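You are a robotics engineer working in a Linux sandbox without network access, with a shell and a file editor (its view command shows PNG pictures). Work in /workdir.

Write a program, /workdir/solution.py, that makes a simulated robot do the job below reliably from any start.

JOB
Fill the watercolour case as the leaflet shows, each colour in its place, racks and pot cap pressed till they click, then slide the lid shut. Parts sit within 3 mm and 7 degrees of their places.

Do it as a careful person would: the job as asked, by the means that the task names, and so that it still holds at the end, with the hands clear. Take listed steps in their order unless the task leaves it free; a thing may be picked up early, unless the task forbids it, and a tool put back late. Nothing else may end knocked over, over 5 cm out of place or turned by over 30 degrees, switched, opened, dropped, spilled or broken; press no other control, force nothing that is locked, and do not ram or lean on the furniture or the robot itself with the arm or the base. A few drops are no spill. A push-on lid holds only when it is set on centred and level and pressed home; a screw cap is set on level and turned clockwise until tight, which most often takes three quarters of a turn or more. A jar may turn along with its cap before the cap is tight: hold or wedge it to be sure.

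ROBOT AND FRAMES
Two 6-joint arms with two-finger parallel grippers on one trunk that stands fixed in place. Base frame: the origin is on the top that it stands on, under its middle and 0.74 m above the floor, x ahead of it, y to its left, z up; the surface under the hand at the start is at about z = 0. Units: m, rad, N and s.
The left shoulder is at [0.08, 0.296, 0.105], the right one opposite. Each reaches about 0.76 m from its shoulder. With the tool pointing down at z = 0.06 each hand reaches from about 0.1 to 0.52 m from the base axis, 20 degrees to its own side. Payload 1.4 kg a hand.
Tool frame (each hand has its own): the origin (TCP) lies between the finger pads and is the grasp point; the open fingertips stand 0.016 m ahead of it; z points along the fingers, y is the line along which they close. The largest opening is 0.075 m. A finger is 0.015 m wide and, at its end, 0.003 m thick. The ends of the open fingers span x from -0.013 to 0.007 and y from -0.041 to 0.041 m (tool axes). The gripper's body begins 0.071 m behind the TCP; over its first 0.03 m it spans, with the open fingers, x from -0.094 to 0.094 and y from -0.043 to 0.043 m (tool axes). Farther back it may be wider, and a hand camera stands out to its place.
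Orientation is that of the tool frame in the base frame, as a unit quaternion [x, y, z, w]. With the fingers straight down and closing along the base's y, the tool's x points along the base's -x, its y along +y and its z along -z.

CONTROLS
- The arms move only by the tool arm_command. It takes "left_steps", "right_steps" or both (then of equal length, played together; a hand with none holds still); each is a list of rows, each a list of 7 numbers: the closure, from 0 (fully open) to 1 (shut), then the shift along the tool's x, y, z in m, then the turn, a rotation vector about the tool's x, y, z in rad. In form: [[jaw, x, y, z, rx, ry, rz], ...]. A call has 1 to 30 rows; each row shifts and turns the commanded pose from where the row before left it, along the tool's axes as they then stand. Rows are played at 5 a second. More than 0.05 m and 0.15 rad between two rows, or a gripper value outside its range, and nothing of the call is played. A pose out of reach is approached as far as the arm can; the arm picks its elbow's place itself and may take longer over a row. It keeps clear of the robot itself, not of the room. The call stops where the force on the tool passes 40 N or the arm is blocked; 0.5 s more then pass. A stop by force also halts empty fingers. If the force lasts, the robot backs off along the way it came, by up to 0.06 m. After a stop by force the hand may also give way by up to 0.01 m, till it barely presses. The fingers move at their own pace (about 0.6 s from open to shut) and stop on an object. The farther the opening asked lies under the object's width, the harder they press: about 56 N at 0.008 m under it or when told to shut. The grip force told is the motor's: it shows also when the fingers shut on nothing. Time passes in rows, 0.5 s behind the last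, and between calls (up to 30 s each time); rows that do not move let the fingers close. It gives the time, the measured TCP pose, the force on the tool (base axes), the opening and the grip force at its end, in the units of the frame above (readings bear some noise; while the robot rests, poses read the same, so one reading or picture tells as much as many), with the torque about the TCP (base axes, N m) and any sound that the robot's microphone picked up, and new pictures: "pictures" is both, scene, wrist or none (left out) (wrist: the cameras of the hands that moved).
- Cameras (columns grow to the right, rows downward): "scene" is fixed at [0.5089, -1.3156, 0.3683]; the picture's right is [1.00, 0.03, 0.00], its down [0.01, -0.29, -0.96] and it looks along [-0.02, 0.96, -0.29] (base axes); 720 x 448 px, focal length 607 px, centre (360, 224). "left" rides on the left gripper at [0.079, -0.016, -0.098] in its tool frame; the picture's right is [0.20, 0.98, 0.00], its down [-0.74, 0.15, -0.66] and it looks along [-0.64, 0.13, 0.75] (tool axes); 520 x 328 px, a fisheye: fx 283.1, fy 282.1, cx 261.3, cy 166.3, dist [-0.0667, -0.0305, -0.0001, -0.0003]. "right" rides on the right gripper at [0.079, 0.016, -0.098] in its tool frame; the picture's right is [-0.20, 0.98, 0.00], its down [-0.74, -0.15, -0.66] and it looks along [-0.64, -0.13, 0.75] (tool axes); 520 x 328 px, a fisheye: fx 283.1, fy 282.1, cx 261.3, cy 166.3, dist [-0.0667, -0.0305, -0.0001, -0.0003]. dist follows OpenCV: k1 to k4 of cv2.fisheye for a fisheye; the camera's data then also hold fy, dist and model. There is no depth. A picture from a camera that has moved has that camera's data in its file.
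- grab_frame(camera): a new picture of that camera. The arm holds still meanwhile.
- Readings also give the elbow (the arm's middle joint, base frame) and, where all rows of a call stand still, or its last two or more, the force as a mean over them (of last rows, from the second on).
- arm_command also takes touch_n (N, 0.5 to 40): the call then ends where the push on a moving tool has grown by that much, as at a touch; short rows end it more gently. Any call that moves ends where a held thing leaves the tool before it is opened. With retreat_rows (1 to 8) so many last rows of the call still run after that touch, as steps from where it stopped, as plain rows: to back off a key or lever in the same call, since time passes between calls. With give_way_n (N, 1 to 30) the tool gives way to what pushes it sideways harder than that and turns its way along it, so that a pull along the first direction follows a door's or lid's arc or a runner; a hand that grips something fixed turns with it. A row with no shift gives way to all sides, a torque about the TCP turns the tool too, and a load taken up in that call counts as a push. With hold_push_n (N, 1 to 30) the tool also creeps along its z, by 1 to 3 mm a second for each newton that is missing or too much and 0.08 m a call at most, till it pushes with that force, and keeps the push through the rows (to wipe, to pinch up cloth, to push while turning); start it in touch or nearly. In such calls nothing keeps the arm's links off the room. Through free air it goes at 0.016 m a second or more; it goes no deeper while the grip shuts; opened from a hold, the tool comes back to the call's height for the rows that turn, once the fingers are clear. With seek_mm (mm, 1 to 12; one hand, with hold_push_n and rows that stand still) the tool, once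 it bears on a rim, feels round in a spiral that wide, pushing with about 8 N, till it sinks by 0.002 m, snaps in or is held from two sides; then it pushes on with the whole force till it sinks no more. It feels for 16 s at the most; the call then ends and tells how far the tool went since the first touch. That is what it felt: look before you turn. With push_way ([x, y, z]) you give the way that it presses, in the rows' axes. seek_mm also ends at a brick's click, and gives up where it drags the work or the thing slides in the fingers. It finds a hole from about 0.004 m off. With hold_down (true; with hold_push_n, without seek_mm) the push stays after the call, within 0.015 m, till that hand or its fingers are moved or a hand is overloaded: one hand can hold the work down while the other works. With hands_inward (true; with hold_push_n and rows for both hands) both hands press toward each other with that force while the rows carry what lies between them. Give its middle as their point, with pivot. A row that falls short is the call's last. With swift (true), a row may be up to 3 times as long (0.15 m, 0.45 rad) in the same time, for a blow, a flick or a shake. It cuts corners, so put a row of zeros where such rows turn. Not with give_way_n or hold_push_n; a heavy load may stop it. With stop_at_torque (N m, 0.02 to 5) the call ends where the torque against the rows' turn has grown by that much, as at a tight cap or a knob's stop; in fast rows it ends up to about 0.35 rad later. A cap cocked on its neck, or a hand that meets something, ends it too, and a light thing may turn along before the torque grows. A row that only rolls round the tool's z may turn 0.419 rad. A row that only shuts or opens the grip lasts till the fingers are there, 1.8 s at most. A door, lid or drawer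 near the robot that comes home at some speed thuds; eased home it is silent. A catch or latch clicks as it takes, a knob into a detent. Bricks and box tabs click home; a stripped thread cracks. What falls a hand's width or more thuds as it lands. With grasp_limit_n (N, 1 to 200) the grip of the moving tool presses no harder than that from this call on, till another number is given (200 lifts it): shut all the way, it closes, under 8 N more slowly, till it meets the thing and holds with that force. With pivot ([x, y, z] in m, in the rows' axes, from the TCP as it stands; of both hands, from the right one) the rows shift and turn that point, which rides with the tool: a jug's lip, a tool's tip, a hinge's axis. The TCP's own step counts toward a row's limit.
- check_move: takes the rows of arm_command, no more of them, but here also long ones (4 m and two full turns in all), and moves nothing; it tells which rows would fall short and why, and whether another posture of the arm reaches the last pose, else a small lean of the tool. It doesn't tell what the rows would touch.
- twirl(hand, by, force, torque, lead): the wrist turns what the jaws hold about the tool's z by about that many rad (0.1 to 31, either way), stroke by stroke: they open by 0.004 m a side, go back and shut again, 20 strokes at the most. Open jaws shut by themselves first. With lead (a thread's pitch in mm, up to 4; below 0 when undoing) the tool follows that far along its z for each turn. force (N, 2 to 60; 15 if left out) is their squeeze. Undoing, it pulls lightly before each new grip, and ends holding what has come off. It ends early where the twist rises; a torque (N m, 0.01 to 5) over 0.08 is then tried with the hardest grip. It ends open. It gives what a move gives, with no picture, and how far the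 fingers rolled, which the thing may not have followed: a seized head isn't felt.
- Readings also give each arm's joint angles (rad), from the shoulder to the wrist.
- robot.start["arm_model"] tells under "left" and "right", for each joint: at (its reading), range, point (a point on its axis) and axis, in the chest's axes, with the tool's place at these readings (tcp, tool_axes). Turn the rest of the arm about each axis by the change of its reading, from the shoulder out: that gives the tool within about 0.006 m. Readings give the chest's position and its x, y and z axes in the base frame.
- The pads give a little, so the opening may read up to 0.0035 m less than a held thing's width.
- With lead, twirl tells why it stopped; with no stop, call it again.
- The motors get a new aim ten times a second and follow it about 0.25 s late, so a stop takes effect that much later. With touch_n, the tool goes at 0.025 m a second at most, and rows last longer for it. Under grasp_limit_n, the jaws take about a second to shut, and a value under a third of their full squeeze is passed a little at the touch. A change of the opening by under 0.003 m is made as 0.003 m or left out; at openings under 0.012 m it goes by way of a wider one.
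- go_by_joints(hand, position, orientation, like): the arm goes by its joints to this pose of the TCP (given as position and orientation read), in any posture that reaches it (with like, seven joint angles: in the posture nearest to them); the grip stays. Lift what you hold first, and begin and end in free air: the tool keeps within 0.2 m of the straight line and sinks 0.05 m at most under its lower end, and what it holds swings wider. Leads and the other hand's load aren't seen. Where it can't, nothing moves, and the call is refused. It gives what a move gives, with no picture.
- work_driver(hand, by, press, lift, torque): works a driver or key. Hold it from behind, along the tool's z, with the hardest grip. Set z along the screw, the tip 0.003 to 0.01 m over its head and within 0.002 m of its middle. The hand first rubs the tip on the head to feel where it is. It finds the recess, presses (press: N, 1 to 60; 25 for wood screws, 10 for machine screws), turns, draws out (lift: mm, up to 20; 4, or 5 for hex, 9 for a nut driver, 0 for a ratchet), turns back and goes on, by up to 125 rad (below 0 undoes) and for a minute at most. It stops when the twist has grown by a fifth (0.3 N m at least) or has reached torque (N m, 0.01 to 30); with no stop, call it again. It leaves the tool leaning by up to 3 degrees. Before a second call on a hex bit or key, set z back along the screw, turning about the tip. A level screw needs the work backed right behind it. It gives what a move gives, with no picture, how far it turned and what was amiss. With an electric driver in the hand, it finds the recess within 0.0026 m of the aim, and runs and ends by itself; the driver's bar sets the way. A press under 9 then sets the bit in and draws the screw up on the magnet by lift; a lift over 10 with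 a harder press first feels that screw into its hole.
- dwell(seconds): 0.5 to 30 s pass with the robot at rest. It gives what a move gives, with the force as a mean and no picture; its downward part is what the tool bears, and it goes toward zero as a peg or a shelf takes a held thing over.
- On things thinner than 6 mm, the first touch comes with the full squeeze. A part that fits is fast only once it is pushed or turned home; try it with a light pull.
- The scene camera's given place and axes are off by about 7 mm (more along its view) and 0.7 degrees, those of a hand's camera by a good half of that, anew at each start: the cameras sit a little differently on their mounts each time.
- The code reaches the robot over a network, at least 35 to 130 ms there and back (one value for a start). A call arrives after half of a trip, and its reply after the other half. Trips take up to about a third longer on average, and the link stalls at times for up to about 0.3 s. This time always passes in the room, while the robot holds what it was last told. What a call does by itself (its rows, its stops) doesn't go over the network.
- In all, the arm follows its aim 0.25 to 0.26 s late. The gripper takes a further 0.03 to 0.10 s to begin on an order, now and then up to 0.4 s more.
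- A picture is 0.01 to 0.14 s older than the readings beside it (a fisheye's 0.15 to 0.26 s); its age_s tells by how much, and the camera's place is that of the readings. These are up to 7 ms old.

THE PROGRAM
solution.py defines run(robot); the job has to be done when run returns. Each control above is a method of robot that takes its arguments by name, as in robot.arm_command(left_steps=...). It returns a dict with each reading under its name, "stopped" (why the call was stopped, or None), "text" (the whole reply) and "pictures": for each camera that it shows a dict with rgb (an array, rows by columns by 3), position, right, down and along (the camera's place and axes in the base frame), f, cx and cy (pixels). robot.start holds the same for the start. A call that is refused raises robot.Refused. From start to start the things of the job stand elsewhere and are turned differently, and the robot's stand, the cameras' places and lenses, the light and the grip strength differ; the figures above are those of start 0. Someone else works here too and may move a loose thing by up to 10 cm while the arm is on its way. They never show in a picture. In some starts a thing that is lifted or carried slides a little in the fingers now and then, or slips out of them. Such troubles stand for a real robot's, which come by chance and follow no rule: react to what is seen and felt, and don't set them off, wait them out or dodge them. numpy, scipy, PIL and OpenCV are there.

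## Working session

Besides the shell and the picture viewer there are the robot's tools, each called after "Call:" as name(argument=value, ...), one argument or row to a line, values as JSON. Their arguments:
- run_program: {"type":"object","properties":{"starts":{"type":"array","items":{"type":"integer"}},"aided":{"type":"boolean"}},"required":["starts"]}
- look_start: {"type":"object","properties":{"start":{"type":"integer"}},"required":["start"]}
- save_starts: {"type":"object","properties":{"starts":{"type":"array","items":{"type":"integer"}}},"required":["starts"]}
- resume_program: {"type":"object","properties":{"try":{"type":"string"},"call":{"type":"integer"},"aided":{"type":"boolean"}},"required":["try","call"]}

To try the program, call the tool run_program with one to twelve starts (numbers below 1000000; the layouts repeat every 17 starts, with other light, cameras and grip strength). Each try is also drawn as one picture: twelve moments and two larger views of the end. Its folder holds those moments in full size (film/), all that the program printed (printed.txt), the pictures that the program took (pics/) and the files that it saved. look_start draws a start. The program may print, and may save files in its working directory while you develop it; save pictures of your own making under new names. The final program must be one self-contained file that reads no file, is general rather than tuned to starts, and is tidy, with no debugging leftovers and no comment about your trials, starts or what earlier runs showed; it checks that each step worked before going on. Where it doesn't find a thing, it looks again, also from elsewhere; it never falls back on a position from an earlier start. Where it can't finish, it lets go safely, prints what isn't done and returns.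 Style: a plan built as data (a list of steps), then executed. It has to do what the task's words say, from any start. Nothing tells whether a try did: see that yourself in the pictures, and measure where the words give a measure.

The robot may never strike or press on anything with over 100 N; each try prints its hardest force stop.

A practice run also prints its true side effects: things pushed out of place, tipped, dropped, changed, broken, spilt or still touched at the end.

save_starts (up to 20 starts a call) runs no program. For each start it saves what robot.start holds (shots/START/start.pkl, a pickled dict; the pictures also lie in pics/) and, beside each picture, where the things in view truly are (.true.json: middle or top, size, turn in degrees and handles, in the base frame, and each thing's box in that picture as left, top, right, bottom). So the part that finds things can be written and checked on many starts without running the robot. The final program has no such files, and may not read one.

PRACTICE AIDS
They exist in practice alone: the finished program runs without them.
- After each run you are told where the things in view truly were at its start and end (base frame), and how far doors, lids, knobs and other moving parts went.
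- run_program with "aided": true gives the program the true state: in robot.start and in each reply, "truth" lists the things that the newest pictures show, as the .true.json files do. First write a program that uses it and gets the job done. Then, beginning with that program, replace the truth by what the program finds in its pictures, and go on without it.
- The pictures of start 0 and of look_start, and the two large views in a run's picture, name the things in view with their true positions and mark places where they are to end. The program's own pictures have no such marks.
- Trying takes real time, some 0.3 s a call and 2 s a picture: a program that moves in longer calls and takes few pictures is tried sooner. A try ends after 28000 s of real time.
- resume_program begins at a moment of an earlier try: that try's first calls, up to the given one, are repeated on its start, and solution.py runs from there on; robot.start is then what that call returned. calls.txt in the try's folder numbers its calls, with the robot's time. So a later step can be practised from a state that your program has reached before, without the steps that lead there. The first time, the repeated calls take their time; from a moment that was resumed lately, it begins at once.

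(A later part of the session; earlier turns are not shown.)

```bash
cd /workdir && cat src/j_grasps.py src/j_slides.py
```

```text
# ---------------------------------------------------------------- choosing grasps

HOVER, SPARE, CUP_WALL = 0.055, 0.014, 0.002
AWKWARD = 3.0       # a part that costs more to take is drawn nearer first
TIP = MM * np.array([[-6, 0, 16], [7, 0, 16]])      # the corners of a fingertip, in the tool frame


@dataclass(eq=False)
class Grasp:
    T: np.ndarray       # the tool in the part's frame as it takes hold
    shut: np.ndarray    # the same once the fingers have shut and lined the part up
    opening: float
    width: float
    cost: float         # of taking the part so
    fitting: float      # the cost of leading it into its seat so
    by_rim: bool = False


def across(centre, lever, width, swings, turn=np.eye(4), most=30, skews=(0,), cost=0.0, floor=-np.inf):
    """Grasps that close along the y axis of turn, swung about it from straight down and skewed; in mm and degrees."""
    poses = turn @ rot_y(np.multiply(swings, DEG)) @ DOWN
    poses[:, :3, 3] = MM * (centre - poses[:, :3, 2] * lever)
    grasps = []
    for T, swing in zip(poses @ pose(-PAD), swings):
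        T[2, 3] += max(0, MM * floor - apply(T, TIP)[:, 2].min())
        for skew in skews if abs(swing) < 55 else (0,):
            askew = pose(MM * np.array(centre)) @ rot_z(skew * DEG) @ pose(-MM * np.array(centre))
            grasps.append(Grasp(askew @ T, T, MM * (width + 0.2 * abs(skew)) + SPARE, MM * width,
                                cost + abs(skew) / 20, (swing / 15) ** 2 if abs(swing) <= most else np.inf))
    return grasps


def astride(kind, back, height, tilt, gap, end):
    """The tool in a cup's frame, tilted from straight down, with one fingertip so far back from its wall and the other a gap away."""
    return shift(0, -kind.half[0] - back, height) @ rot_x(tilt) @ shift(0, gap / 2, 0.016) @ rot_z(end) @ DOWN @ shift(-PAD[0])


def by_the_rim(kind):
    """Slanting grasps of a cup's near wall, for one that is too far away to be taken across."""
    tall = 2 * kind.half[2]
    return [Grasp(astride(kind, 0.005, 0.008, tilt, opening, end), astride(kind, 0, tall - 0.006, 0, CUP_WALL, end), opening, CUP_WALL,
                  AWKWARD, np.inf, True)
            for tilt, end in zip(*combinations(np.arange(36, 80, 4) * DEG, HALF_TURN)) for opening in [tall / np.sin(tilt) + 0.004]]


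ROUND_ABOUT, FROM_ABOVE, ASKEW = np.arange(-180, 180, 7.5), np.arange(-52.5, 53, 7.5), (0, -12, 12)
GRASPS = {
    "pan": across((0, 0, 7), (5, 9, 4), 30, ROUND_ABOUT, skews=ASKEW) + across((0, 0, 7), (5, 9, 2), 20, ROUND_ABOUT, rot_z(np.pi / 2), -1),
    "rack": across((0, 0, 5), (0, 0, 2.5), 37, FROM_ABOVE, skews=ASKEW, floor=1.5),
    "well": across((0, 0, 8.5), (0, 0, 5), 32, ROUND_ABOUT) + by_the_rim(WELL_KIND),
    "pot": across((0, 0, 12), (0, 0, 6), 38, ROUND_ABOUT) + by_the_rim(POT_KIND),
    "cap": across((0, 0, 4.5), (0, 0, 1), 43, FROM_ABOVE, floor=1.2),
    "brush": [grasp for end in HALF_TURN for x in (0, -25, 25, -70)
              for grasp in across((x, 0, 0), (0, 0, 0), 9, FROM_ABOVE, rot_z(end), 30 if abs(x) < 30 else -1, cost=abs(x) / 50, floor=-3.7)],
    "lid": across((0, 0, 12), (0, 0, 1), 14, FROM_ABOVE, most=23, skews=ASKEW, floor=6),
    "case": [grasp for end in HALF_TURN
             for centre, width, yaw in [((x, y, 37), 10, 0) for x in (-90, -45, 0, 45, 90) for y in (70, -70)] + [((-124, 0, 37), 8, np.pi / 2)]
             for grasp in across(centre, (0, 0, 0), width, (0, -15, 15, -30, 30), rot_z(yaw + end), cost=abs(centre[0]) / 100)],
    "board": [grasp for end in HALF_TURN for y in (55, -48)
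              for grasp in across((-48, y, 11), (0, 0, 0), 18, FROM_ABOVE, rot_z(np.pi / 2 + end), floor=7.5)],
}


def hover(T, height=HOVER):
    """The pose that a tool pose is approached from."""
    return pose(height * unit(UP - T[..., :3, 2])) @ T


def tool_costs(room, arm, tools, opening, boxes, leeway=0.02):
    """How awkward it is to bring the tool to each pose from its hover; infinite where that can't be done."""
    q = inverse(arm.root, np.array([tools, hover(tools, 0.012), hover(tools)]))
    slack, tilt = arm.slack(q).min(0), tilt_of(tools @ DOWN)
    costs, able = np.full(slack.shape, np.inf), (slack > leeway) & (tilt < 65 * DEG)
    if able.any():
        q = q[:, able]
        gaps = room.clearance(arm, q, opening, None, boxes, planning=True)
        gaps[0] += 0.002
        costs[able] = (np.where(gaps.min(0) > 0.002, ramp(gaps.min(0), 0.006, 0.002) + 2 * ramp(gaps[1:].min(0), 0.006, 0.002), np.inf)
                       + 3 * ramp(arm.self_gap(q[0], opening), 0.014, 0.003) + 1.5 * ramp((q - arm.bend(q))[0, :, 2], 0.7, 0.42)
                       + 0.03 * np.abs(q[0, :, 4:]) @ (3, 1))
    for T in room.mishaps:
        costs += 1.5 * ramp(norm(tools[..., :3, 3] - T[:3, 3]), 0.12, 0.07) * ramp(norm(norm(tools[..., :3, :3] - T[:3, :3])), 0.6, 0.15)
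    return costs + (tilt / (45 * DEG)) ** 2 + 0.6 * ramp(slack, 0.25, 0.02)


def grasp_costs(room, arm, grasps, poses, boxes, taking, seating):
    """How awkward each grasp of a part is at each of its poses."""
    openings = np.array([grasp.opening - 0.004 * seating for grasp in grasps])
    tools = poses @ np.array([grasp.T if taking else grasp.shut for grasp in grasps])[:, None]
    costs = np.zeros(tools.shape[:2]) + np.array([[grasp.cost if taking else 0] for grasp in grasps])
    for opening in np.unique(openings):
        costs[openings == opening] += tool_costs(room, arm, tools[openings == opening], opening, boxes, 0.14 if seating else 0.02)
    return costs


def uneven(room, kind, poses):
    """Whether a part at each pose would lie on or by the edge of a board."""
    rim = kind.rim[::4]
    return np.ptp(room.ground(apply(poses, rim + 0.008 * unit(rim * (1, 1, 0)))), axis=-1) > 0


def free_places(room, part, arms):
    """A few level poses on even ground, clear of other things, that the arms reach with ease."""
    kind, points = part.kind, bench_points(room)
    points[:, 2] = room.ground(points)
    boxes = [(T, np.subtract(low, high[2] / 2), np.add(high, high[2] / 2)) for T, low, high in room.boxes([part]) if high[2] > BOARD_HEIGHT]
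    reaches = np.array([norm(points[:, :2] - arm.root[:2]) for arm in arms])
    places = []
    for arm, reach in zip(arms, reaches):
        for yaw in [0] if kind.round else np.arange(0, (2 if kind is BRUSH_KIND else 1) * np.pi, np.pi / 4):
            poses = pose(points) @ rot_z(heading(points - arm.root) + yaw)
            gaps = room.plan_gap(poses, kind.rim, boxes)
            costs = np.where(gaps > 0.008, 3 * ramp(gaps, 0.04, 0.005), np.inf) + 3 * uneven(room, kind, poses)
            for off in (reach - 0.3, reach - 0.41, reach - 0.52, np.abs(reaches - 0.33).max(0)):
                best = (costs + 8 * np.abs(off) + norm(points - part.middle)).argmin()
                places += [poses[best]] * bool(np.isfinite(costs[best]))
                costs = costs + ramp(norm(points - points[best]), 0.1, 0.03)
    return places


@dataclass
class Move:
    arm: Arm
    grasp: Grasp
    start: np.ndarray       # of the part's equal poses at either end, those that the grasp goes with
    end: np.ndarray
    cost: float = 0.0       # of taking the part
    last: bool = False      # whether it ends in the seat


def leaning(kind, T, place, degrees):
    """A part at rest at T, and the same tipped onto its edges by so much, about the axes of a level place."""
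    middle = apply(T, kind.middle)
    poses = pose(middle) @ rot(degrees * DEG * np.vstack([0 * UP, place[:3, :2].T, -place[:3, :2].T])) @ pose(-middle) @ T
    lows = apply(poses, kind.rim)[..., 2].min(-1)
    return pose(np.outer(lows[0] - lows, UP)) @ poses


def first_move(room, arms, part, seat, fitters=()):
    """The first of the easiest moves, with regrasps where needed, by which one of the fitters seats a part.

    Without a seat the part is to stand upright anywhere. None if there are no such moves.
    """
    kind, holder = part.kind, next((arm for arm in arms if arm.held is part), None)
    grasps = [grasp for grasp in GRASPS[kind.name] if part.T[2, 2] > 0.9 or not grasp.by_rim]
    grasps += [replace(holder.grasp, shut=inv(holder.hold), cost=np.inf, fitting=np.inf)] if holder else []
    toppled = len(kind.rests) > 1 and bool(holder or part.T[2, 2] < 0.7)

    def options(poses, taking, skip=(), seating=False):
        """By arm and grasp, the least cost at some poses, of which the first is preferred, and the equal pose that has it."""
        poses = (np.reshape(poses, (-1, 1, 4, 4)) @ kind.symmetry).reshape(-1, 4, 4)
        costs = np.array([grasp_costs(room, arm, grasps, poses, room.boxes([part, *skip]), taking, seating) for arm in arms])
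        costs[..., len(kind.symmetry):] += 1
        if seating:
            tools = poses @ np.array([grasp.shut for grasp in grasps])[:, None]
            eyes = np.array([apply(tools, arm.mount[:3, 3]) for arm in arms]).reshape(-1, 3)
            costs += 0.7 * room.behind_walls(eyes, apply(poses[0], 2 * kind.middle)).reshape(costs.shape)
        return [costs.min(-1), poses[costs.argmin(-1)]]

    def stop(place, rest, lean):
        """The options for setting the part down on a place and for taking it again."""
        T = room.settled(kind, place @ rest)
        return options(leaning(kind, T, place, lean) if toppled else T, False), options(T, True)

    def price(a, b):
        return 1.5 + (a[0] + b[0]).min()

    here, goals = options(part.T, True), []
    if holder:
        here[0] = np.where([[arm is holder and grasp is grasps[-1] for grasp in grasps] for arm in arms], 0, np.inf)
    if seat is not None:
        beneath = [other for other in room.parts if other.seat is not None and other.kind in (RACK_KIND, POT_KIND)
                   and norm((other.T - seat)[:2, 3]) < other.kind.half.max()]
        goals = [options(seat, False, beneath, True)]
        goals[0][0] = 2 * goals[0][0] + [[grasp.fitting if arm in fitters else np.inf for grasp in grasps] for arm in arms]
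    ways = [(price(here, goal), goal) for goal in goals]
    if np.isfinite(here[0]).any() and min([cost for cost, _ in ways], default=np.inf) > 3.5:
        places = free_places(room, part, arms)
        stops = [stop(place, kind.rests[0], 28) for place in places]
        onward = [(min((price(up, goal) for goal in goals), default=0), down) for down, up in stops]
        ways += [(price(here, down) + cost, down) for cost, down in onward]
        if not any(np.isfinite(cost) for cost, _ in ways):
            stops += [stop(place @ rot_z(end), rest, 20) for place in places for end in HALF_TURN for rest in kind.rests[1:3] * toppled]
            ways += [(price(here, down) + min(price(up, stand) + cost for cost, stand in onward), down) for down, up in stops]
    cost, there = min(ways, key=lambda way: way[0], default=(np.inf, None))
    if not np.isfinite(cost):
        return None
    best = np.unravel_index((here[0] + there[0]).argmin(), here[0].shape)
    return Move(arms[best[0]], grasps[best[1]], here[1][best], there[1][best], here[0][best], any(there is goal for goal in goals))


def farthest_move(room, arms, part, path):
    """The move that slides a thing farthest along a path of poses, and the poses that it takes it through."""
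    grasps, options = [grasp for grasp in GRASPS[part.kind.name] if np.array_equal(grasp.T, grasp.shut)], []
    for arm in arms:
        for poses in path @ part.kind.symmetry[:, None]:
            tools = poses[:, None] @ np.array([grasp.T for grasp in grasps])
            costs = tool_costs(room, arm, tools[0], grasps[0].opening, room.boxes([part]))
            able = np.isfinite(tool_costs(room, arm, tools, grasps[0].opening, []))
            for grasp, cost, count, T in zip(grasps, costs, np.cumprod(able, 0).sum(0), tools[0]):
                options.append((cost + grasp.cost + 3 * norm(T[:3, 3] - arm.root) - count, arm, grasp, poses[:count]))
    cost, arm, grasp, poses = min(options, key=lambda option: option[0])
    if not np.isfinite(cost) or len(poses) < 2:
        raise Trouble(f"the {part.kind.name} is out of reach")
    return Move(arm, grasp, poses[0], poses[-1]), poses


# ---------------------------------------------------------------- dragging with a fingertip

SLANTS = np.array([rot_y(-pitch) @ rot_x(side) @ DOWN @ rot_z(roll) for pitch, side, roll in zip(*combinations(
    np.array([-60, -45, -30, -15, 0, 15, 30, 40, 50, 56, 62]) * DEG, np.array([0, -20, 20]) * DEG,
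    np.array([0, -45, 45, -90, 90, -110, 110]) * DEG))])


def fingertip(tools):
    """The point of the shut fingers that touches first, in the tool frame."""
    corners = np.vstack([TIP + (0, side, 0) for side in (0.002, -0.002)])
    weights = np.exp(-(tools[..., 2, :3] @ corners.T) / 0.002)
    return weights @ corners / weights.sum(-1, keepdims=True)


@dataclass
class Drag:
    arm: Arm
    part: Part
    tool: np.ndarray        # as the fingertip touches
    way: np.ndarray
    gain: float


def dragged(part, points, ways):
    """Where a thing gets to when points of it are drawn along ways: it trails behind them."""
    levers = (points - part.middle)[..., :2]
    askew = wrap(heading(ways) - heading(levers))
    rate = ramp(norm(levers), 0.008, 0.02) * norm(levers) / (norm(levers) ** 2 + (0.6 * norm(part.kind.half[:2])) ** 2)
    turn = askew - 2 * np.arctan(np.tan(askew / 2) * np.exp(-rate * norm(ways)))
    return pose(points + ways) @ rot_z(turn) @ pose(-points) @ part.T


def remoteness(room, arms, kind, poses):
    """About how hard a part is to take at each pose: too far, askew out there or by the robot's foot."""
    middles, costs = apply(poses, kind.middle), []
    for arm in arms:
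        out = (middles - arm.root)[..., :2]
        askew = np.sin(yaw_of(poses) - heading(out)) * (not kind.round)
        costs.append((np.maximum(norm(out) - 0.4, 0) / 0.15) ** 2 + 3 * ramp(norm(out), 0.5, 0.68) * askew ** 2)
    near = [box_distance((middles - arm.root)[..., :2], -FOOT[:2], FOOT[:2]) for arm in room.arms] + [norm(middles[..., :2]) - 0.06]
    return np.min(costs, 0) + 3 * ramp(np.min(near, 0), 0.1, 0)


def gains_at(room, part, poses, cost_of, boxes, riders=()):
    """What is gained by drawing a thing, with others on it, to each of some poses, which lie in rows along the ways that lead there."""
    outline = np.vstack([apply(inv(part.T) @ thing.T, thing.kind.rim[::2]) for thing in (part, *riders)])
    gaps = room.plan_gap(np.concatenate([[part.T], poses.reshape(-1, 4, 4)]), outline, boxes)
    free = np.cumprod(gaps[1:].reshape(poses.shape[:-2]) > min(gaps[0] - 0.001, 0.004), -1) > 0
    room_gained = np.minimum(gaps[1:], 0.025).reshape(free.shape) - min(gaps[0], 0.025)
    return np.where(free, cost_of(part.T) - cost_of(poses) + 12 * room_gained, -np.inf)


def fan(count):
    """Level ways in all directions, in so many steps each."""
    return apply(rot_z(np.arange(24) * np.pi / 12), np.outer(np.arange(1, count + 1), (0.012, 0, 0)))


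def board_path(room, board, cost_of):
    """The straight, free way for a board that lowers the cost of its pose most; None if there is little to gain."""
    ways, boxes = fan(13), [(thing.T, *thing.kind.boxes[0]) for thing in (room.case, *room.boards) if thing is not board]
    riders = [part for part in room.parts if part.seat is None and board.covers(part, 0.02)]
    gains = gains_at(room, board, pose(ways) @ board.T, cost_of, boxes, riders) - 12 * norm(ways)
    best = np.unravel_index(gains.argmax(), gains.shape)
    return slide(board.T, pose(ways[best]) @ board.T) if gains[best] > 0.5 else None


def best_drag(room, arms, part, cost_of):
    """The drag of a part that lowers the cost of its pose most; None if there is none."""
    kind, underside = part.kind, apply(part.T, part.kind.corners)[:, 2].min()
    in_the_way = [(T, low, high) for T, low, high in room.boxes([part]) if T[2, 3] + MM * high[2] > underside + 0.002
                  and box_distance(apply(inv(T) @ part.T, kind.surface)[:, :2], MM * np.array(low[:2]), MM * np.array(high[:2])).min() > -0.004]
    ups = np.sign(part.T[2, :3]) * (np.abs(part.T[2, :3]) == np.abs(part.T[2, :3]).max())
    spots = np.c_[(*combinations(*(up * half if up else around(max(half - 0.015, 0), 0.04) for up, half in zip(ups, kind.half))),)]
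    points, ways = apply(part.T, kind.middle + spots), fan(8)
    gains = gains_at(room, part, dragged(part, points[:, None, None], ways), cost_of, in_the_way)
    gains -= 2 * norm(ways) + 3 * norm(spots * (ups == 0))[:, None, None]
    boxes = room.boxes([part]) + [(part.T, *box) for box in kind.boxes[1:]]

    @cache
    def touches(arm, spot):
        tools = rot_z(heading(points[spot] - arm.root)) @ SLANTS
        tools = pose(points[spot]) @ tools @ pose(-fingertip(tools))
        costs = tool_costs(room, arm, shift(z=0.003) @ tools, 0, boxes)
        return tools[np.isfinite(costs)], costs[np.isfinite(costs)]

    best = None
    for index in zip(*np.unravel_index(np.argsort(-gains, None), gains.shape)):
        if gains[index] < max(0.3, best.gain + 0.2 if best else 0):
            break
        for arm in arms:
            tools, costs = touches(arm, index[0])
            if len(tools):
                ends = pose(ways[index[1:]] * np.array([[0.5], [1]]) + 0.003 * UP)[:, None] @ tools
                costs = 0.1 * (costs + tool_costs(room, arm, ends, 0, boxes).max(0))
                if gains[index] - costs.min() > (best.gain if best else 0):
                    best = Drag(arm, part, tools[costs.argmin()], ways[index[1:]], gains[index] - costs.min())
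    return best


# ---------------------------------------------------------------- making room for the lid

CASE_RIM = loop(rectangle(CASE_LENGTH, CASE_WIDTH, 0), ANY, 12)[:, :3]
LID_SHUT = shift(MM * (LID[0] - INNER_LENGTH), 0, MM * GROOVE[0])
LID_CORNER = MM * np.array([-LID[0], LID[1], 0])


def lid_at(x, y=LID[1], z=0.0, yaw=0.0, roll=0.0, pitch=0.0):
    """The lid in the case's frame, by the leading corner on the warm side: mm, from the grooves' floor, and degrees."""
    return shift(MM * x, MM * y, MM * (GROOVE[0] + z)) @ rot_z(yaw * DEG) @ rot_y(pitch * DEG) @ rot_x(-roll * DEG) @ pose(-LID_CORNER)


def entry_costs(arm, poses):
    """How awkward it is to slide the lid in with the case at each pose; best is straight away from the arm's base."""
    out = (apply(poses, lid_at(CASE_LENGTH)[:3, 3]) - arm.root)[..., :2]
    askew = np.abs(wrap(heading(-out) - yaw_of(poses)))
    return np.interp(askew / DEG, (10, 35, 60, 90, 180), (0, 1.5, 4, 6, 7)) + ((norm(out) - 0.27) / 0.12) ** 2


def lid_fits(room, arm, case, spare):
    """Whether an arm can take the lid half way into the case at a pose with one grasp, and home with another."""
    grasps = [grasp for grasp in GRASPS["lid"] if not grasp.cost]
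    lids = case @ np.array([lid_at(x) for x in (CASE_LENGTH + 15, 0, -INNER_LENGTH - 10)])
    if room.plan_gap(lids[:1], CASE_RIM, [])[0] < 0.008 + 0.015 * spare:
        return False
    tools = (lids[:, None] @ LID_KIND.symmetry)[:, :, None] @ np.array([grasp.T for grasp in grasps])
    costs = tool_costs(room, arm, tools, 0.03, [])
    return np.min(costs[0] + costs[1] + [grasp.fitting for grasp in grasps]) < 4 - spare and costs[2].min() < 2.4 - 0.6 * spare


def slide(*poses):
    """Level poses in small steps through some others."""
    path = [poses[0]]
    for a, b in zip(poses, poses[1:]):
        step = between(a, b)
        path += [nudge(a, share * step) for share in np.linspace(0, 1, 2 + int(norm(step[:3]) / 0.012 + abs(step[5]) / 0.09))[1:]]


def case_path(room, cost_of, suits):
    """A free way for the case to the suitable place that costs least, the way included; None if there is no better one."""
    boxes = [(thing.T, *thing.kind.boxes[0]) for thing in room.boards + room.parts if thing.seat is None and not room.case.covers(thing)]
    start = inv(room.bench) @ room.case.T
    x, y, yaws = start[0, 3] + around(0.39, 0.015), start[1, 3] + around(0.6, 0.015), yaw_of(start) + np.arange(48) * 7.5 * DEG
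    places = room.bench @ flat(*combinations(x, y, yaws))
    grid = np.arange(len(places)).reshape(len(x), len(y), len(yaws))
    first, gaps = grid[len(x) // 2, len(y) // 2, 0], room.plan_gap(places, CASE_RIM, boxes)
    away = norm(apply(places, CASE_RIM[:1])[:, 0] - apply(places[first], CASE_RIM[0])) + norm((places - places[first])[:, :3, 3])
    free = gaps > np.minimum(gaps[first] - 0.002 + 0.05 * away, 0.005)
    pairs = [(grid[:-1], grid[1:]), (grid[:, :-1], grid[:, 1:]), (grid, np.roll(grid, 1, 2))]
    a, b = np.hstack([np.reshape(pair, (2, -1)) for pair in pairs])
    a, b = a[free[a] & free[b]], b[free[a] & free[b]]
    lengths = 0.045 * (1 + 2 * ramp(np.minimum(gaps[a], gaps[b]), 0.025, 0))
    efforts, before = dijkstra(csr_matrix((lengths, (a, b)), (grid.size,) * 2), False, first, True)
    goals = np.flatnonzero(np.isfinite(efforts) & ((gaps > 0.012) | (efforts == 0)))
    costs = cost_of(places[goals]) + efforts[goals] + 1.5 * (goals != first)
    goal = next((goal for spare in (1, 0) for goal in goals[np.argsort(costs)] if suits(places[goal], spare * (goal != first))), None)
    if goal is None or goal == first:
        return None
    note("case goal", "%.1f" % cost_of(places[[goal]])[0], between(room.bench, places[goal]))
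    nodes, corners = [goal], [0]
    while nodes[-1] != first:
        nodes.append(before[nodes[-1]])
    for k in range(2, len(nodes)):
        short_cut = slide(places[nodes[corners[-1]]], places[nodes[k]])
        if room.plan_gap(short_cut, CASE_RIM, boxes).min() < min(gaps[nodes[corners[-1]:k + 1]].min(), 0.02) - 0.001:
            corners.append(k - 1)
    return slide(*places[[first] + [nodes[k] for k in corners[::-1]]])
```

```bash
cd /workdir && cat src/g_room.py && cat dev.py && cat x20.py x21.py && cat build.sh
```

```text
# ---------------------------------------------------------------- the room and ways through it

WALL = 0.17
SLATS = [((13, y - 4, 0), (113, y + 4, 14)) for y in (75, -75)]
BRUSH_RESTS = [((-57, y - 3, 0), (-39, y + 3, 13.5)) for y in (55, -48)]
PRONGS = [((x - 2, y - 3, 0), (x + 2, y + 3, 20)) for x in (-55, -41) for y in (55, -48)]
FORKS = [((x - 3, -7.5, 0), (x + 3, 7.5, 34)) for x in (-110, 26.5)]
UPRIGHT, FOLDED, TUCKED = np.array([[0, -0.15, 1.7, 1.3, 0, 0], [0, -0.75, 2.15, 1.2, 0, 0], [0, -0.72, 1.2, 1.4, 0, 0]])
HEADROOM = 0.02


def posture(reach, height, tilt):
    """The angles that hold the tool so far out and up, tilted outward by so many degrees."""
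    return inverse(0.105 * UP, shift(reach, 0, height) @ rot_y(-tilt * DEG) @ DOWN)


def moved(arm, q, way):
    """Angles near q that shift the tool by about a way."""
    J = jacobian(arm.root, q, forward(arm.root, q)[:3, 3]) * np.array([1, 1, 1, 0.15, 0.15, 0.15])[:, None]
    q = q + J.T @ np.linalg.solve(J @ J.T + 0.0005 * np.eye(6), np.r_[way, 0, 0, 0])
    return np.clip(q, JOINT_LOW + arm.bend(q) + 0.02, JOINT_HIGH + arm.bend(q) - 0.02)


class Room:
    """What is known to stand where, and how clear of it an arm stays."""

    def __init__(self, arms, bench):
        self.arms, self.bench = arms, bench
        self.leaflet, self.leaflet_doubt = bench, (0.035, 0.15)
        self.wall = WALL - 0.02     # till the bench has been measured
        self.boards, self.case, self.parts = [], None, []
        self.mishaps = []       # the tool's poses at troubles, to be shunned
        self.phantoms = []      # the kinds and places of parts that a close look didn't find
        self.lost = []          # parts as they were last seen, that haven't turned up since
        self.random = np.random.default_rng(0)

    def other(self, arm):
        return self.arms[1 - self.arms.index(arm)]

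    def bodies(self, arm, q):
        """Balls round the parts of the robot that may stand in the way of an arm's camera."""
        return np.vstack([MAST_BALLS, arm_balls(arm.root, q)[0], self.other(arm).balls()])

    def look(self, arm):
        return arm.look(self.bodies(arm, arm.q))

    def put_case(self, T):
        self.case.T = level(T)
        for part in self.parts:
            if part.seat is not None:
                part.T = self.case.T @ part.seat

    def missing(self, kind):
        return kind.count - sum(part.kind is kind for part in self.parts)

    def vacant(self, part):
        """Whether a part could be where it seems to be, and not in another one or in a wall of the case."""
        others = [other for other in self.parts if other.kind is not LID_KIND
                  and not (part.kind is PAN_KIND and other.kind is RACK_KIND and other.seat is not None)]
        balls = placed(inv(self.case.T) @ part.T, part.kind.balls)
        depth = max((balls[:, 3] - box_distance(balls[:, :3], *MM * np.array(wall))).max() for wall in CASE_WALLS[:4])
        return depth < 0.0035 and not any(part.overlaps(other) for other in others)

    def name_paints(self):
        for pan, name in match_paints(self.parts)[0].items():
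            pan.colour = name

    def behind_walls(self, points, eye):
        return behind(apply(inv(self.case.T), points), apply(inv(self.case.T), eye), CASE_WALLS[:4])

    def ground(self, points, soft=0.001, grow=0.0):
        """The height of the table or board under points."""
        half = MM * np.array(BOARD_SIZE) + grow
        beside = [box_distance(apply(inv(board.T), points)[..., :2], -half, half) for board in self.boards]
        return MM * BOARD_HEIGHT * ramp(np.min(beside, 0), soft, -soft)

    def furniture(self):
        """The boards and the case as boxes: a pose, and a low and a high corner in mm."""
        if self.case is None:
            return [(self.bench, (-600, -750, 0), (0, 750, CASE_HEIGHT))]
        return ([(board.T, *board.kind.boxes[0]) for board in self.boards]
                + [(self.boards[1].T, *box) for box in SLATS + BRUSH_RESTS]
                + [(self.case.T, *box) for box in CASE_WALLS + FORKS])

    def boxes(self, skip=()):
        prongs = [(board.T, *box) for board in self.boards[1:] for box in PRONGS]
        return self.furniture() + prongs + [(part.T, *box) for part in self.parts if part not in skip for box in part.kind.boxes]

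    def support(self, points, grow):
        """The height of what lies under points, loose parts aside, with each thing grown a little."""
        heights = np.zeros(len(points))
        for T, low, high in self.furniture() + [(part.T, *part.kind.boxes[0]) for part in self.parts if part.seat is not None]:
            over = box_distance(apply(inv(T), points)[:, :2], MM * np.array(low[:2]), MM * np.array(high[:2])) < grow
            heights[over] = np.maximum(heights[over], T[2, 3] + MM * high[2])
        return heights

    def settled(self, kind, T, grow=0.0):
        """The pose in which a part comes to rest if let down from the level pose T."""
        points = apply(T, kind.surface)
        points = points[points[:, 2] < points[:, 2].min() + 0.0008]
        support = self.support(points, grow)
        middle, slope = apply(T, kind.middle), np.zeros(2)
        for step in (0.07, 0.012, 0.002):
            slopes = slope + step * np.c_[(*combinations(around(6, 1), around(6, 1)),)]
            lifts = (support - points[:, 2] - slopes @ (points - middle)[:, :2].T).max(1)
            best = (lifts + 0.0005 * norm(slopes)).argmin()
            slope = slopes[best]
        return pose(middle + lifts[best] * UP) @ rot((slope[1], -slope[0], 0)) @ pose(-middle) @ T

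    def low_gap(self, balls, boxes):
        """The gap between balls and the table with these boxes on it, as far as it is small."""
        gaps = balls[..., 2] - balls[..., 3]
        low = gaps < MM * CASE_HEIGHT + 2 * HEADROOM
        near, least = balls[low], gaps[low]
        for T, *corners in boxes if len(near) else ():
            corners = MM * np.array(corners)
            centre, size = apply(T, corners.mean(0)), norm(corners[1] - corners[0]) / 2 + 2 * HEADROOM
            close = norm(near[:, :2] - centre[:2]) - near[:, 3] < size
            gap = box_distance(apply(inv(T), near[close, :3]), *corners) - near[close, 3]
            least[close] = np.minimum(least[close], gap)
        gaps[low] = least
        return gaps.min(-1)

    def plan_gap(self, poses, outline, boxes):
        """Seen from above, how far an outline at each pose stays from boxes, the robot, the leaflet and the table's edge."""
        depth, width = np.array(self.leaflet_doubt) / MM
        boxes = boxes + [(pose(arm.root), *upright(*FOOT / MM)) for arm in self.arms] + [(np.eye(4), *upright(70, 70, 0))]
        boxes.append((self.leaflet, (-depth, -LEAFLET_WIDTH - width, 0), (300, LEAFLET_WIDTH + width, 0)))
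        gaps, size = np.full(len(poses), 2 * HEADROOM), norm(outline).max() + 2 * HEADROOM
        for T, low, high, sign in [(*box, 1) for box in boxes] + [(self.bench, (-570, -700), (WALL / MM, 700), -1)]:
            def gap(points):
                return sign * box_distance(points[..., :2], MM * np.array(low[:2]), MM * np.array(high[:2]))
            near = (gaps > -0.03) & (gap(apply(inv(T), poses[:, :3, 3])) < size)
            gaps[near] = np.minimum(gaps[near], gap(apply(inv(T) @ poses[near], outline)).min(-1))
        return gaps

    def high_gap(self, balls):
        """The gap between balls and the leaflet, the wall and the camera mast."""
        x, y, z = np.moveaxis(apply(inv(self.leaflet), balls[..., :3]), -1, 0)
        (back, top), (depth, width) = MM * np.array(LEAFLET_TOP), self.leaflet_doubt
        leaflet = np.max([(z * back - x * top) / np.hypot(back, top) - depth, np.abs(y) - MM * LEAFLET_WIDTH - width, z - top - depth], 0)
        wall = self.wall - apply(inv(self.bench), balls[..., :3])[..., 0]
        return np.minimum((np.minimum(leaflet, wall) - balls[..., 3]).min(-1), ball_gap(balls, MAST_BALLS))

    def clearance(self, arm, q, gap, load=None, boxes=None, planning=False):
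        """How clear of everything an arm is at each of the angles q, with load as balls in the tool frame."""
        upper, fore, tool = arm_balls(arm.root, q)
        balls = hand_balls(arm.side, gap) if load is None else np.vstack([load, hand_balls(arm.side, gap)])
        hand = placed(tool, balls)
        whole = np.concatenate([hand[..., ::2, :], hand[..., -1:, :], fore, upper[..., 3:, :]], -2)
        other = self.other(arm)
        other = other.outline(self.parked(other) if planning else other.q)
        return np.min([self.low_gap(np.concatenate([hand, fore[..., -2:, :]], -2), self.boxes([arm.held]) if boxes is None else boxes),
                       self.high_gap(whole), ball_gap(whole, other) - 0.035,
                       2 * arm.self_gap(q, gap), 0.7 * arm.slack(q)], 0)

    def way_out(self, arm, q, length):
        """The shift of the tool, upward or aslant, that gets an arm clearest from some angles."""
        ways = length * unit(UP + np.vstack([0 * UP, *apply(rot_z(np.arange(8) * np.pi / 4), np.outer((0.5, 1.2), (1, 0, 0)))]))
        paths = np.array([np.linspace(q, moved(arm, q, way), 7) for way in ways])
        gaps = np.minimum(self.clearance(arm, paths, arm.gap, arm.load), np.linspace(0.004, 0.03, 7))
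        return ways[(gaps.mean(1) + 0.008 * ways[:, 2] / length).argmax()]

    def route(self, arm, goal):
        """Angles that lead to goal with headroom, which is less only near the ends; short steps where it is small."""
        start, random = arm.q, self.random
        gap = max(arm.gap, arm.opening)
        boxes = self.boxes([arm.held]) + [(self.bench, (-600, -750, 0), (0, 750, CASE_HEIGHT - 15))]    # the case may be anywhere

        def paced(vias):
            path = [start, *vias, goal]
            legs = [np.linspace(a, b, 3 + int(40 * np.abs(a - b) @ (0.7, 0.6, 0.5, 0.3, 0.3, 0.15))) for a, b in zip(path, path[1:])]
            q = np.vstack(legs)
            if arm.slack(q).min() < min(0.01, arm.slack(start)):
                return None
            gaps = self.clearance(arm, q, gap, arm.load, boxes)
            needed = [gaps[end] - 0.002 + 0.03 * np.abs(q - q[end]).max(1) for end in (0, -1)]
            if np.any(gaps < np.minimum(np.min(needed, 0), HEADROOM)):
                return None
            poses = forward(arm.root, q)
            steps = between(poses[:-1], poses[1:])
            lengths = np.max([norm(steps[:, :3]), 0.3 * norm(steps[:, 3:]), 0.3 * np.abs(np.diff(q, axis=0)).max(1)], 0)
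            rows = np.r_[0, np.cumsum(lengths / np.clip(0.8 * gaps[1:], 0.01, 0.037))]
            return np.transpose([np.interp(np.linspace(0, rows[-1], int(rows[-1]) + 2)[1:], rows, angles) for angles in q.T])

        def folded(q, like):
            return np.r_[q[0], like[1:5], q[5]]

        tries = [[]]
        for way in [height * UP for height in (0.02, 0.045, 0.08, 0.13)] + [self.way_out(arm, start, 0.05)]:
            a, b = moved(arm, start, way), moved(arm, goal, way)
            tries += [[a], [b], [a, b]]
        ends = [(start, goal), [moved(arm, q, self.way_out(arm, q, 0.06)) for q in (start, goal)]]
        for like in (posture(0.3, 0.17, 8), posture(0.17, 0.16, 5), FOLDED, TUCKED):
            for first, last in ends:
                a, b = folded(first, like), folded(last, like)
                tries += [[first, *vias, last] for vias in ([a], [b], [a, b])]
        for count in [1] * 30 + [2] * 120 + [3] * 60:
            yaws = np.sort(random.uniform(min(start[0], goal[0]) - 0.6, max(start[0], goal[0]) + 0.6, count))
            first, last = ends[random.integers(2)]
            tries.append([first, *(np.r_[yaw, random.choice([FOLDED, TUCKED, posture(random.uniform(0.16, 0.4), 0.17, 8)])[1:5],
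                                         random.choice([start[5], goal[5], random.uniform(-2, 2)])]
                                   for yaw in yaws[::1 if goal[0] > start[0] else -1]), last])
        for vias in tries:
            if (path := paced(vias)) is not None:
                return path
        raise Shortfall(f"the {arm.name} arm has no free way")

    def travel(self, arm, goal, **options):
        for last_try in (False, False, True):
            with suppress(() if last_try else Shortfall):
                arm.sync()
                return arm.follow(self.route(arm, goal), **options)

    def parked(self, arm):
        """The angles that turn an arm away from the other one, folded over its base if there is little room."""
        yaws = np.outer(arm.side * np.array([1.5, 1.8, 2.1, 2.4, 1.1, 0.7, 0.3, 0, -0.4, -0.8]), np.eye(6)[0])
        goals = np.vstack([UPRIGHT + yaws[:5], TUCKED + yaws])
        return goals[np.argmax([min(self.high_gap(arm.outline(q)), 4 * HEADROOM) + 0.05 * q[1] for q in goals])]


# ================================================================ development harness
import pickle, io, glob as _glob, traceback, time as _time
np.set_printoptions(precision=1, suppress=True, linewidth=200)
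QUIET = False
class Spy:
    def __init__(s, robot, count=0):
        s.robot, s.count, s.log, s.start, s.Refused, s.views = robot, count, [], robot.start, robot.Refused, []
    def __getattr__(s, name):
        def call(**k):
            s.count += 1
            r = getattr(s.robot, name)(**k)
            s.log.append((s.count, name, {a: b for a, b in k.items() if 'steps' not in a}, {a: b for a, b in r.items() if a != 'pictures'}))
            extra = [l for l in r['text'].split('\n') if not l.startswith(('left_', 'right_', 'chest', 'clock')) and 'joints allow' not in l]
            if name != 'grab_frame' and extra: note('  >>', ' | '.join(extra)[:300])
            return r
        return call
SPY = None
LINES = []
def note(*items):
    def show(x):
        if isinstance(x, np.ndarray) and x.shape == (6,): return '[%.1f %.1f %.1f | %.1f %.1f %.1f]' % (*(x[:3] / MM), *(x[3:] / DEG))
        return str(x)
    line = ' '.join([str(SPY.count if SPY else '')] + [show(x) for x in items])
    LINES.append(line)
    if not QUIET: print(line)
def _shared():
    out = {n: v for n, v in globals().items() if isinstance(v, (type, Kind, type(note))) and getattr(v, '__module__', None) == note.__module__}
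    out['SPY'] = SPY
    return out
def dump(obj, path):
    names = {id(v): n for n, v in _shared().items() if v is not None}
    class P(pickle.Pickler):
        def persistent_id(s, o): return names.get(id(o))
    with open(path, 'wb') as f: P(f).dump(obj)
def undump(path):
    class U(pickle.Unpickler):
        def persistent_load(s, n): return globals()[n]
    with open(path, 'rb') as f: return U(f).load()
def checkpoint(w, name):
    dump((SPY.count, w), f'ck_{name}.pkl'); flush(); return name + ' %ds' % (_time.time() - T0)
T0 = _time.time()
def flush():
    open('notes.txt', 'w').write('\n'.join(LINES) + '\n')
_look = Room.look
def _spied_look(room, arm):
    v = _look(room, arm)
    if SPY is not None and room.case is not None:
        SPY.views.append(dict(call=SPY.count, rgb=cv2.imencode('.jpg', v.rgb, [1, 97, cv2.IMWRITE_JPEG_SAMPLING_FACTOR, cv2.IMWRITE_JPEG_SAMPLING_FACTOR_444])[1], T=v.T, tool=v.tool, gap=v.gap, arm=arm.name, blocked=np.packbits(v.blocked), gain=v.gain, focal=v.focal, centre=v.centre, dist=v.dist,
                              case=room.case.T, parts=[(p.kind.name, p.T, p.colour) for p in room.parts], hold=arm.hold, held=arm.held and arm.held.kind.name))
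    return v
Room.look = _spied_look
Arm.force = property(lambda arm: np.array(arm.reply[arm.name + '_contact_force']))
_follow = Arm.follow
LAGS = []
def _spied_follow(arm, path, pace=0.04, still=1, forces=(0 * UP,), **k):
    q0 = arm.q
    _follow(arm, path, pace, still, forces, **k)
    if len(path): LAGS.append(dict(call=SPY.count, arm=arm.name, q0=q0, path=np.array(path), pace=pace, still=still, force=np.array(forces[-1]), aim=arm.aim, motor=arm.motor, q=arm.q, droop=arm.droop(arm.q), z=arm.tool[2, 3], friction=arm.friction(arm.q), rub=arm.rub))
Arm.follow = _spied_follow
_final_run = run
def run(robot):
    global SPY
    SPY = Spy(robot)
    try:
        if RESUME:
            SPY.count, w = undump(_glob.glob('/workdir/runs/%s*/ck_%s.pkl' % RESUME)[0])
        else:
            w = Worker(SPY)
        experiment(w)
    except Exception:
        print(" | ".join(l.strip() for l in traceback.format_exc(limit=-4).split("\n")[1:] if "~" not in l and "^" not in l)[-600:])
    finally:
        pickle.dump(dict(log=SPY.log, views=SPY.views, lags=LAGS), open('log.pkl', 'wb')); open('notes.txt', 'w').write('\n'.join(LINES) + '\n')
def pick(w, name, colour=None, k=0):
    return [p for p in w.room.parts if p.kind.name == name and (colour is None or p.colour == colour)][k]
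def truth(name, near=None):
    """the true place of a thing in the case's frame (mm), from the latest reply that lists both"""
    L = [e[3]['truth'] for e in SPY.log if e[3].get('truth')]
    if not L: return None
    cases = [t for l in L for t in l if t['name'] == 'watercolour case']
    if not cases: return None
    C = flat(*cases[-1]['centre'][:2], cases[-1]['yaw'] * DEG)
    out = [(apply(inv(C), np.array(t['centre'])) / MM, wrap(t['yaw'] - cases[-1]['yaw'], 180), t['tilt']) for t in L[-1] if name in t['name']]
    if near is not None: out = sorted(out, key=lambda o: norm(o[0][:2] - np.array(near)[:2]))[:1]
    return ' '.join('T(%.1f %.1f %.1f y%d t%d)' % (*(o[0] - (0 if near is None else np.array(near))), o[1], o[2]) for o in out)
RESUME = None
def experiment(w):
    global QUIET
    QUIET = True
    left = work(w)
    print("LEFT", [s.name for s in left][:3], "calls", SPY.count, "clock", w.busy.reply.get("clock"), "real %.0f" % (_time.time() - T0))
RESUME = None
def experiment(w):
    global QUIET
    QUIET = True
    for s in PLAN[1:15]: w.done[s.name] = None
    left = work(w)
    print("LEFT", [s.name for s in left][:2], "real %.0f" % (_time.time() - T0))
#!/bin/bash
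# build.sh [extra files]: lib.py = all of src; solution.py = src + extras
cd /workdir; cat src/*.py > lib.py; cat src/*.py "$@" > solution.py
```

```bash
cd /workdir && grep -n "def cap_wire" -A22 src/*.py | cut -d- -f3- ; grep -n "def well_wire" -B22 -A14 src/c_scene.py | cut -d- -f2-; grep -n "^def fit" -A62 src/b_vision.py | cut -d- -f2-
```

```text
src/b_vision.py:295:def cap_wire(eye, up=UP):
    return cylinder_wire(*CAP, eye, PAINTED, PAINTED)


BRUSH_RADIUS, BRUSH_BUTT, BRUSH_NECK, BRUSH_FERRULE, BRUSH_TIP = 4.0, -78, 41, 64.5, 79


def brush_wire(eye, up=UP):
    """The outline of the handle, ferrule and hair; the origin lies on the axis, x runs to the tip."""
    side = BRUSH_RADIUS * unit(np.cross(eye, (1, 0, 0)))
    top = BRUSH_RADIUS * unit(eye * (0, 1, 1))
    butt, neck, end, tip = np.outer([BRUSH_BUTT + BRUSH_RADIUS, BRUSH_NECK, BRUSH_FERRULE, BRUSH_TIP - 3], (1, 0, 0))
    away = BRUSH_RADIUS * unit(np.cross(eye - MM * butt, side))
    return np.vstack([edge(butt - side, neck - side, PAINTED), edge(neck + side, butt + side, PAINTED),
                      edge(neck + top - 0.5 * side, neck + top + 0.5 * side, PAINTED, 0.7),
                      edge(butt + away + 0.25 * side, butt + away - 0.25 * side, PAINTED, 0.6),
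                      edge(neck - side, end - side), edge(end + side, neck + side),
                      edge(end - side, tip - 0.2 * side, ANY, 2.5), edge(tip + 0.2 * side, end + side, ANY, 2.5)])


LID, LID_BAND, HANDLE = (123.5, 68.5, 3.6), (119.3, 61.2), (21.4, 7, 21)


397:def fit(view, wire_of, T, spread, reaches=(8, 5, 3, 2), paint=None, blocked=None, hidden=None, start=None):
    """The pose near T at which a wire lies on the picture's edges.

    spread holds the doubt in T as six deviations or as a covariance, both for a nudge.
    """
    blocked = view.blocked if blocked is None else blocked
    prior = np.diag(1 / np.square(spread)) if np.ndim(spread) == 1 else np.linalg.inv(spread)
    now = T if start is None else start
    for reach in np.repeat(reaches, 2):
        wire = wire_of(apply(inv(now), view.eye), now[2, :3])
        points = apply(now, wire[:, :3])
        pixels = view.project(points)
        shown = view.sees(pixels, blocked)
        if hidden is not None:
            shown &= ~hidden(points, view.eye)
        if shown.sum() < 6:
            return Fit(now, 0.0, 0, np.zeros((6, 6)))
        wire, points, pixels = wire[shown], points[shown], pixels[shown]
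        slopes = np.stack([view.project(points + 1e-5 * e) - pixels for e in np.eye(3)], 2) / 1e-5
        tangents = unit(np.einsum("nij,nj->ni", slopes, wire[:, 3:6] @ now[:3, :3].T))
        normals = tangents[:, ::-1] * (1, -1)
        across = np.einsum("ni,nij->nj", normals, slopes)
        J = np.c_[across, np.cross(points - now[:3, 3], across)]
        offsets, strengths = edge_strength(view, pixels, normals, wire[:, 6], reach + 1, blocked, paint)
        step, rows, moved = np.zeros(6), np.arange(len(J)), between(T, now)
        for _ in range(5):
            misses = offsets - (J @ step)[:, None]
            weights = strengths * np.exp(-0.5 * (misses / (reach / 2.5)) ** 2)
            best = weights.argmax(1)
            weight = weights[rows, best] / (0.3 + 0.1 * reach) ** 2
            info = J.T @ (J * weight[:, None])
            step = np.linalg.solve(info + prior, J.T @ (weight * offsets[rows, best]) - prior @ moved)
        now = nudge(now, step)
    return Fit(now, float(weights[rows, best].mean()), len(J), info)
```

```bash
cd /workdir && sed -n 225,297p src/b_vision.py; sed -n 345,396p src/b_vision.py; ls runs | tail -12; ls shots | wc -l
```

```text
    wires, paint_shown = [], eye[2] > MM * PAINT[2] + 0.15 * norm(eye)
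    if paint_shown:
        wires.append(silhouette(*PAINT[:2], PAN_BODY[2], PAINT[2], eye, PAINTED, 2.2))
        wires[0][facing(wires[0], eye, 0.25), 6] = ON_WHITE
    half = np.array(PAN_BODY) / (1, 1, 2)
    middle = half * UP
    shown = {(axis, sign): sign * (eye[axis] / MM - middle[axis]) > half[axis] + 0.06 * norm(eye) / MM
             for axis in range(3) for sign in (1, -1)}
    for (axis, sign), visible in shown.items():
        if not visible or (axis, sign) == (2, 1):
            continue
        normal, u = sign * np.eye(3)[axis], np.eye(3)[(axis + 1) % 3]
        for out in (u, np.cross(normal, u), -u, -np.cross(normal, u)):
            other = (int(np.argmax(np.abs(out))), int(round(out.sum())))
            along, spot = np.cross(normal, out) * half, middle + (normal + out) * half
            if normal @ up > 0.7:
                wires.append(edge(spot - along, spot + along, BRIGHT, 2.2))
                if other == (2, 1) and not paint_shown:
                    spot = (normal + UP) * PAINT
                    wires.append(edge(spot - 0.9 * along, spot + 0.9 * along, ANY, 2.2))
            elif not shown[other] and other != (2, 1):
                wires.append(edge(spot - along, spot + along, ANY, 3))
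    return np.vstack(wires)


RACK, CELL, CELL_PITCH, CELL_FLOOR = (61.5, 18.5, 10), (10.6, 15.6), 24, 2


def rack_top():
    cells = [loop(rectangle(*CELL, RACK[2], CELL_PITCH * i)[::-1], BRIGHT, 3.5) for i in range(-2, 3)]
    return np.vstack([loop(rectangle(*RACK), BRIGHT, 3)] + cells)


RACK_TOP = rack_top()


def rack_wire(eye, up=UP):
    return RACK_TOP


WELL, POT, CAP = (16.2, 17), (18.8, 24), (20.7, 10)
WELL_MOUTH = 13.6


def cylinder_wire(radius, height, eye, top, bottom=ANY):
    """The outline of a cylinder; top and bottom are the looks of its ends when they face the eye."""
    wires = []
    for z, look, sign in ((height, top, 1), (0, bottom, -1)):
        end = ring(radius, z, look, count=44) * (1, 1, 1, sign, sign, 1, 1)
        if sign * (eye[2] - MM * z) < 0.1 * norm(eye):
            end = ring(radius, z, ANY)
            end = end[facing(end, eye)]
        wires.append(end)
    if norm(eye[:2]) > 2.5 * MM * radius:
        for sign in (1, -1):
            angle = np.arctan2(eye[1], eye[0]) + sign * np.arccos(MM * radius / norm(eye[:2]))
            x, y = radius * np.cos(angle), radius * np.sin(angle)
            wires.append(edge((x, y, 0), (x, y, height), ANY, 3.5))
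    return np.vstack(wires)


def well_wire(eye, up=UP):
    mouth = ring(WELL_MOUTH, WELL[1], BRIGHT) * (1, 1, 1, -1, -1, -1, 1)
    return np.vstack([cylinder_wire(*WELL, eye, BRIGHT, BRIGHT)] + [mouth] * bool(eye[2] > 0.3 * norm(eye)))


def pot_wire(eye, up=UP):
    return cylinder_wire(*POT, eye, ANY)


def cap_wire(eye, up=UP):
    return cylinder_wire(*CAP, eye, PAINTED, PAINTED)

             for piece in (tip + knee, knee + root) for sign in (1, -1)]
    return [MM * hull for hull in hulls + [box_corners((-90, -62, -85), (7, 62, -61))]]


# ---------------------------------------------------------------- fitting a wire to a picture

@dataclass
class Fit:
    T: np.ndarray
    score: float        # share of the visible samples that lie on an edge
    count: int          # visible samples
    info: np.ndarray    # what the picture alone tells about a nudge of T


def edge_strength(view, pixels, normals, looks, reach, blocked, paint):
    """Edges of the right look across each sample: their offsets in pixels and strengths, 0 to 1."""
    coarse = max(1.0, reach / 8)
    steps = np.arange(-reach - 2.5 * coarse, reach + 2.6 * coarse, 0.5 * coarse)
    line = pixels[:, None] + steps[:, None] * normals[:, None]
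    along = normals[:, None, ::-1] * (1.3, -1.3)
    profile = sum(sample(view.tone, line + k * along, cv2.INTER_CUBIC) for k in (-1, 0, 1)) / 3
    profile = np.maximum(profile, 1)
    change = profile[:, 5:-3] - profile[:, 3:-5]
    grey = profile.mean(2)
    inner, outer = profile[:, 8:], profile[:, :-8]
    size, rise = norm(change) / np.sqrt(3), change.mean(2)
    strength, trust = size.copy(), np.ones_like(size)
    for look in np.unique(looks):
        rows = looks == look
        if look in (BRIGHT, DARK):
            strength[rows] = rise[rows] * (1 if look == BRIGHT else -1)
        elif look == LINE:
            ridge = grey[rows, 4:-4] - 0.5 * (grey[rows, 8:] + grey[rows, :-8])
            sides = grey[rows, 4:-4] - np.maximum(grey[rows, 8:], grey[rows, :-8])
            strength[rows], trust[rows] = ridge, ramp(sides / np.maximum(ridge, 0.01), -0.3, 0.3)
        elif look == PAINTED and paint is not None:
            like = likeness(inner[rows], paint)
            trust[rows] = like * np.maximum(ramp(like - likeness(outer[rows], paint), 0.05, 0.4), 0.3)
        elif look == ON_WHITE:
            strength[rows] = 0.7 * (profile[rows, 3:-5].min(2) - profile[rows, 5:-3].min(2))
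        elif look in (WARM, COOL):
            mask = ramp((1 if look == WARM else -1) * warmth(profile[rows]), 0.1, 0.35)
            strength[rows] = 2 * (mask[:, 5:-3] - mask[:, 3:-5])
    free = view.sees(line, blocked)
    free = free[:, 2:-6] & free[:, 6:-2]
    before, here, after = strength[:, :-2], strength[:, 1:-1], strength[:, 2:]
    peak = (here > before) & (here >= after) & (here > 0.06) & free[:, 1:-1]
    offsets = steps[5:-5] + 0.25 * coarse * (before - after) / np.minimum(before - 2 * here + after, -1e-9)
    here = np.maximum(here, 0)
    return np.where(peak, offsets, 0), peak * trust[:, 1:-1] * here ** 2 / (here ** 2 + 0.2 ** 2)


063_start73
063_start78
063_start80
063_start84
064_start101
064_start69
064_start78
064_start84
064_start85
064_start86
064_start95
064_start97
17
```

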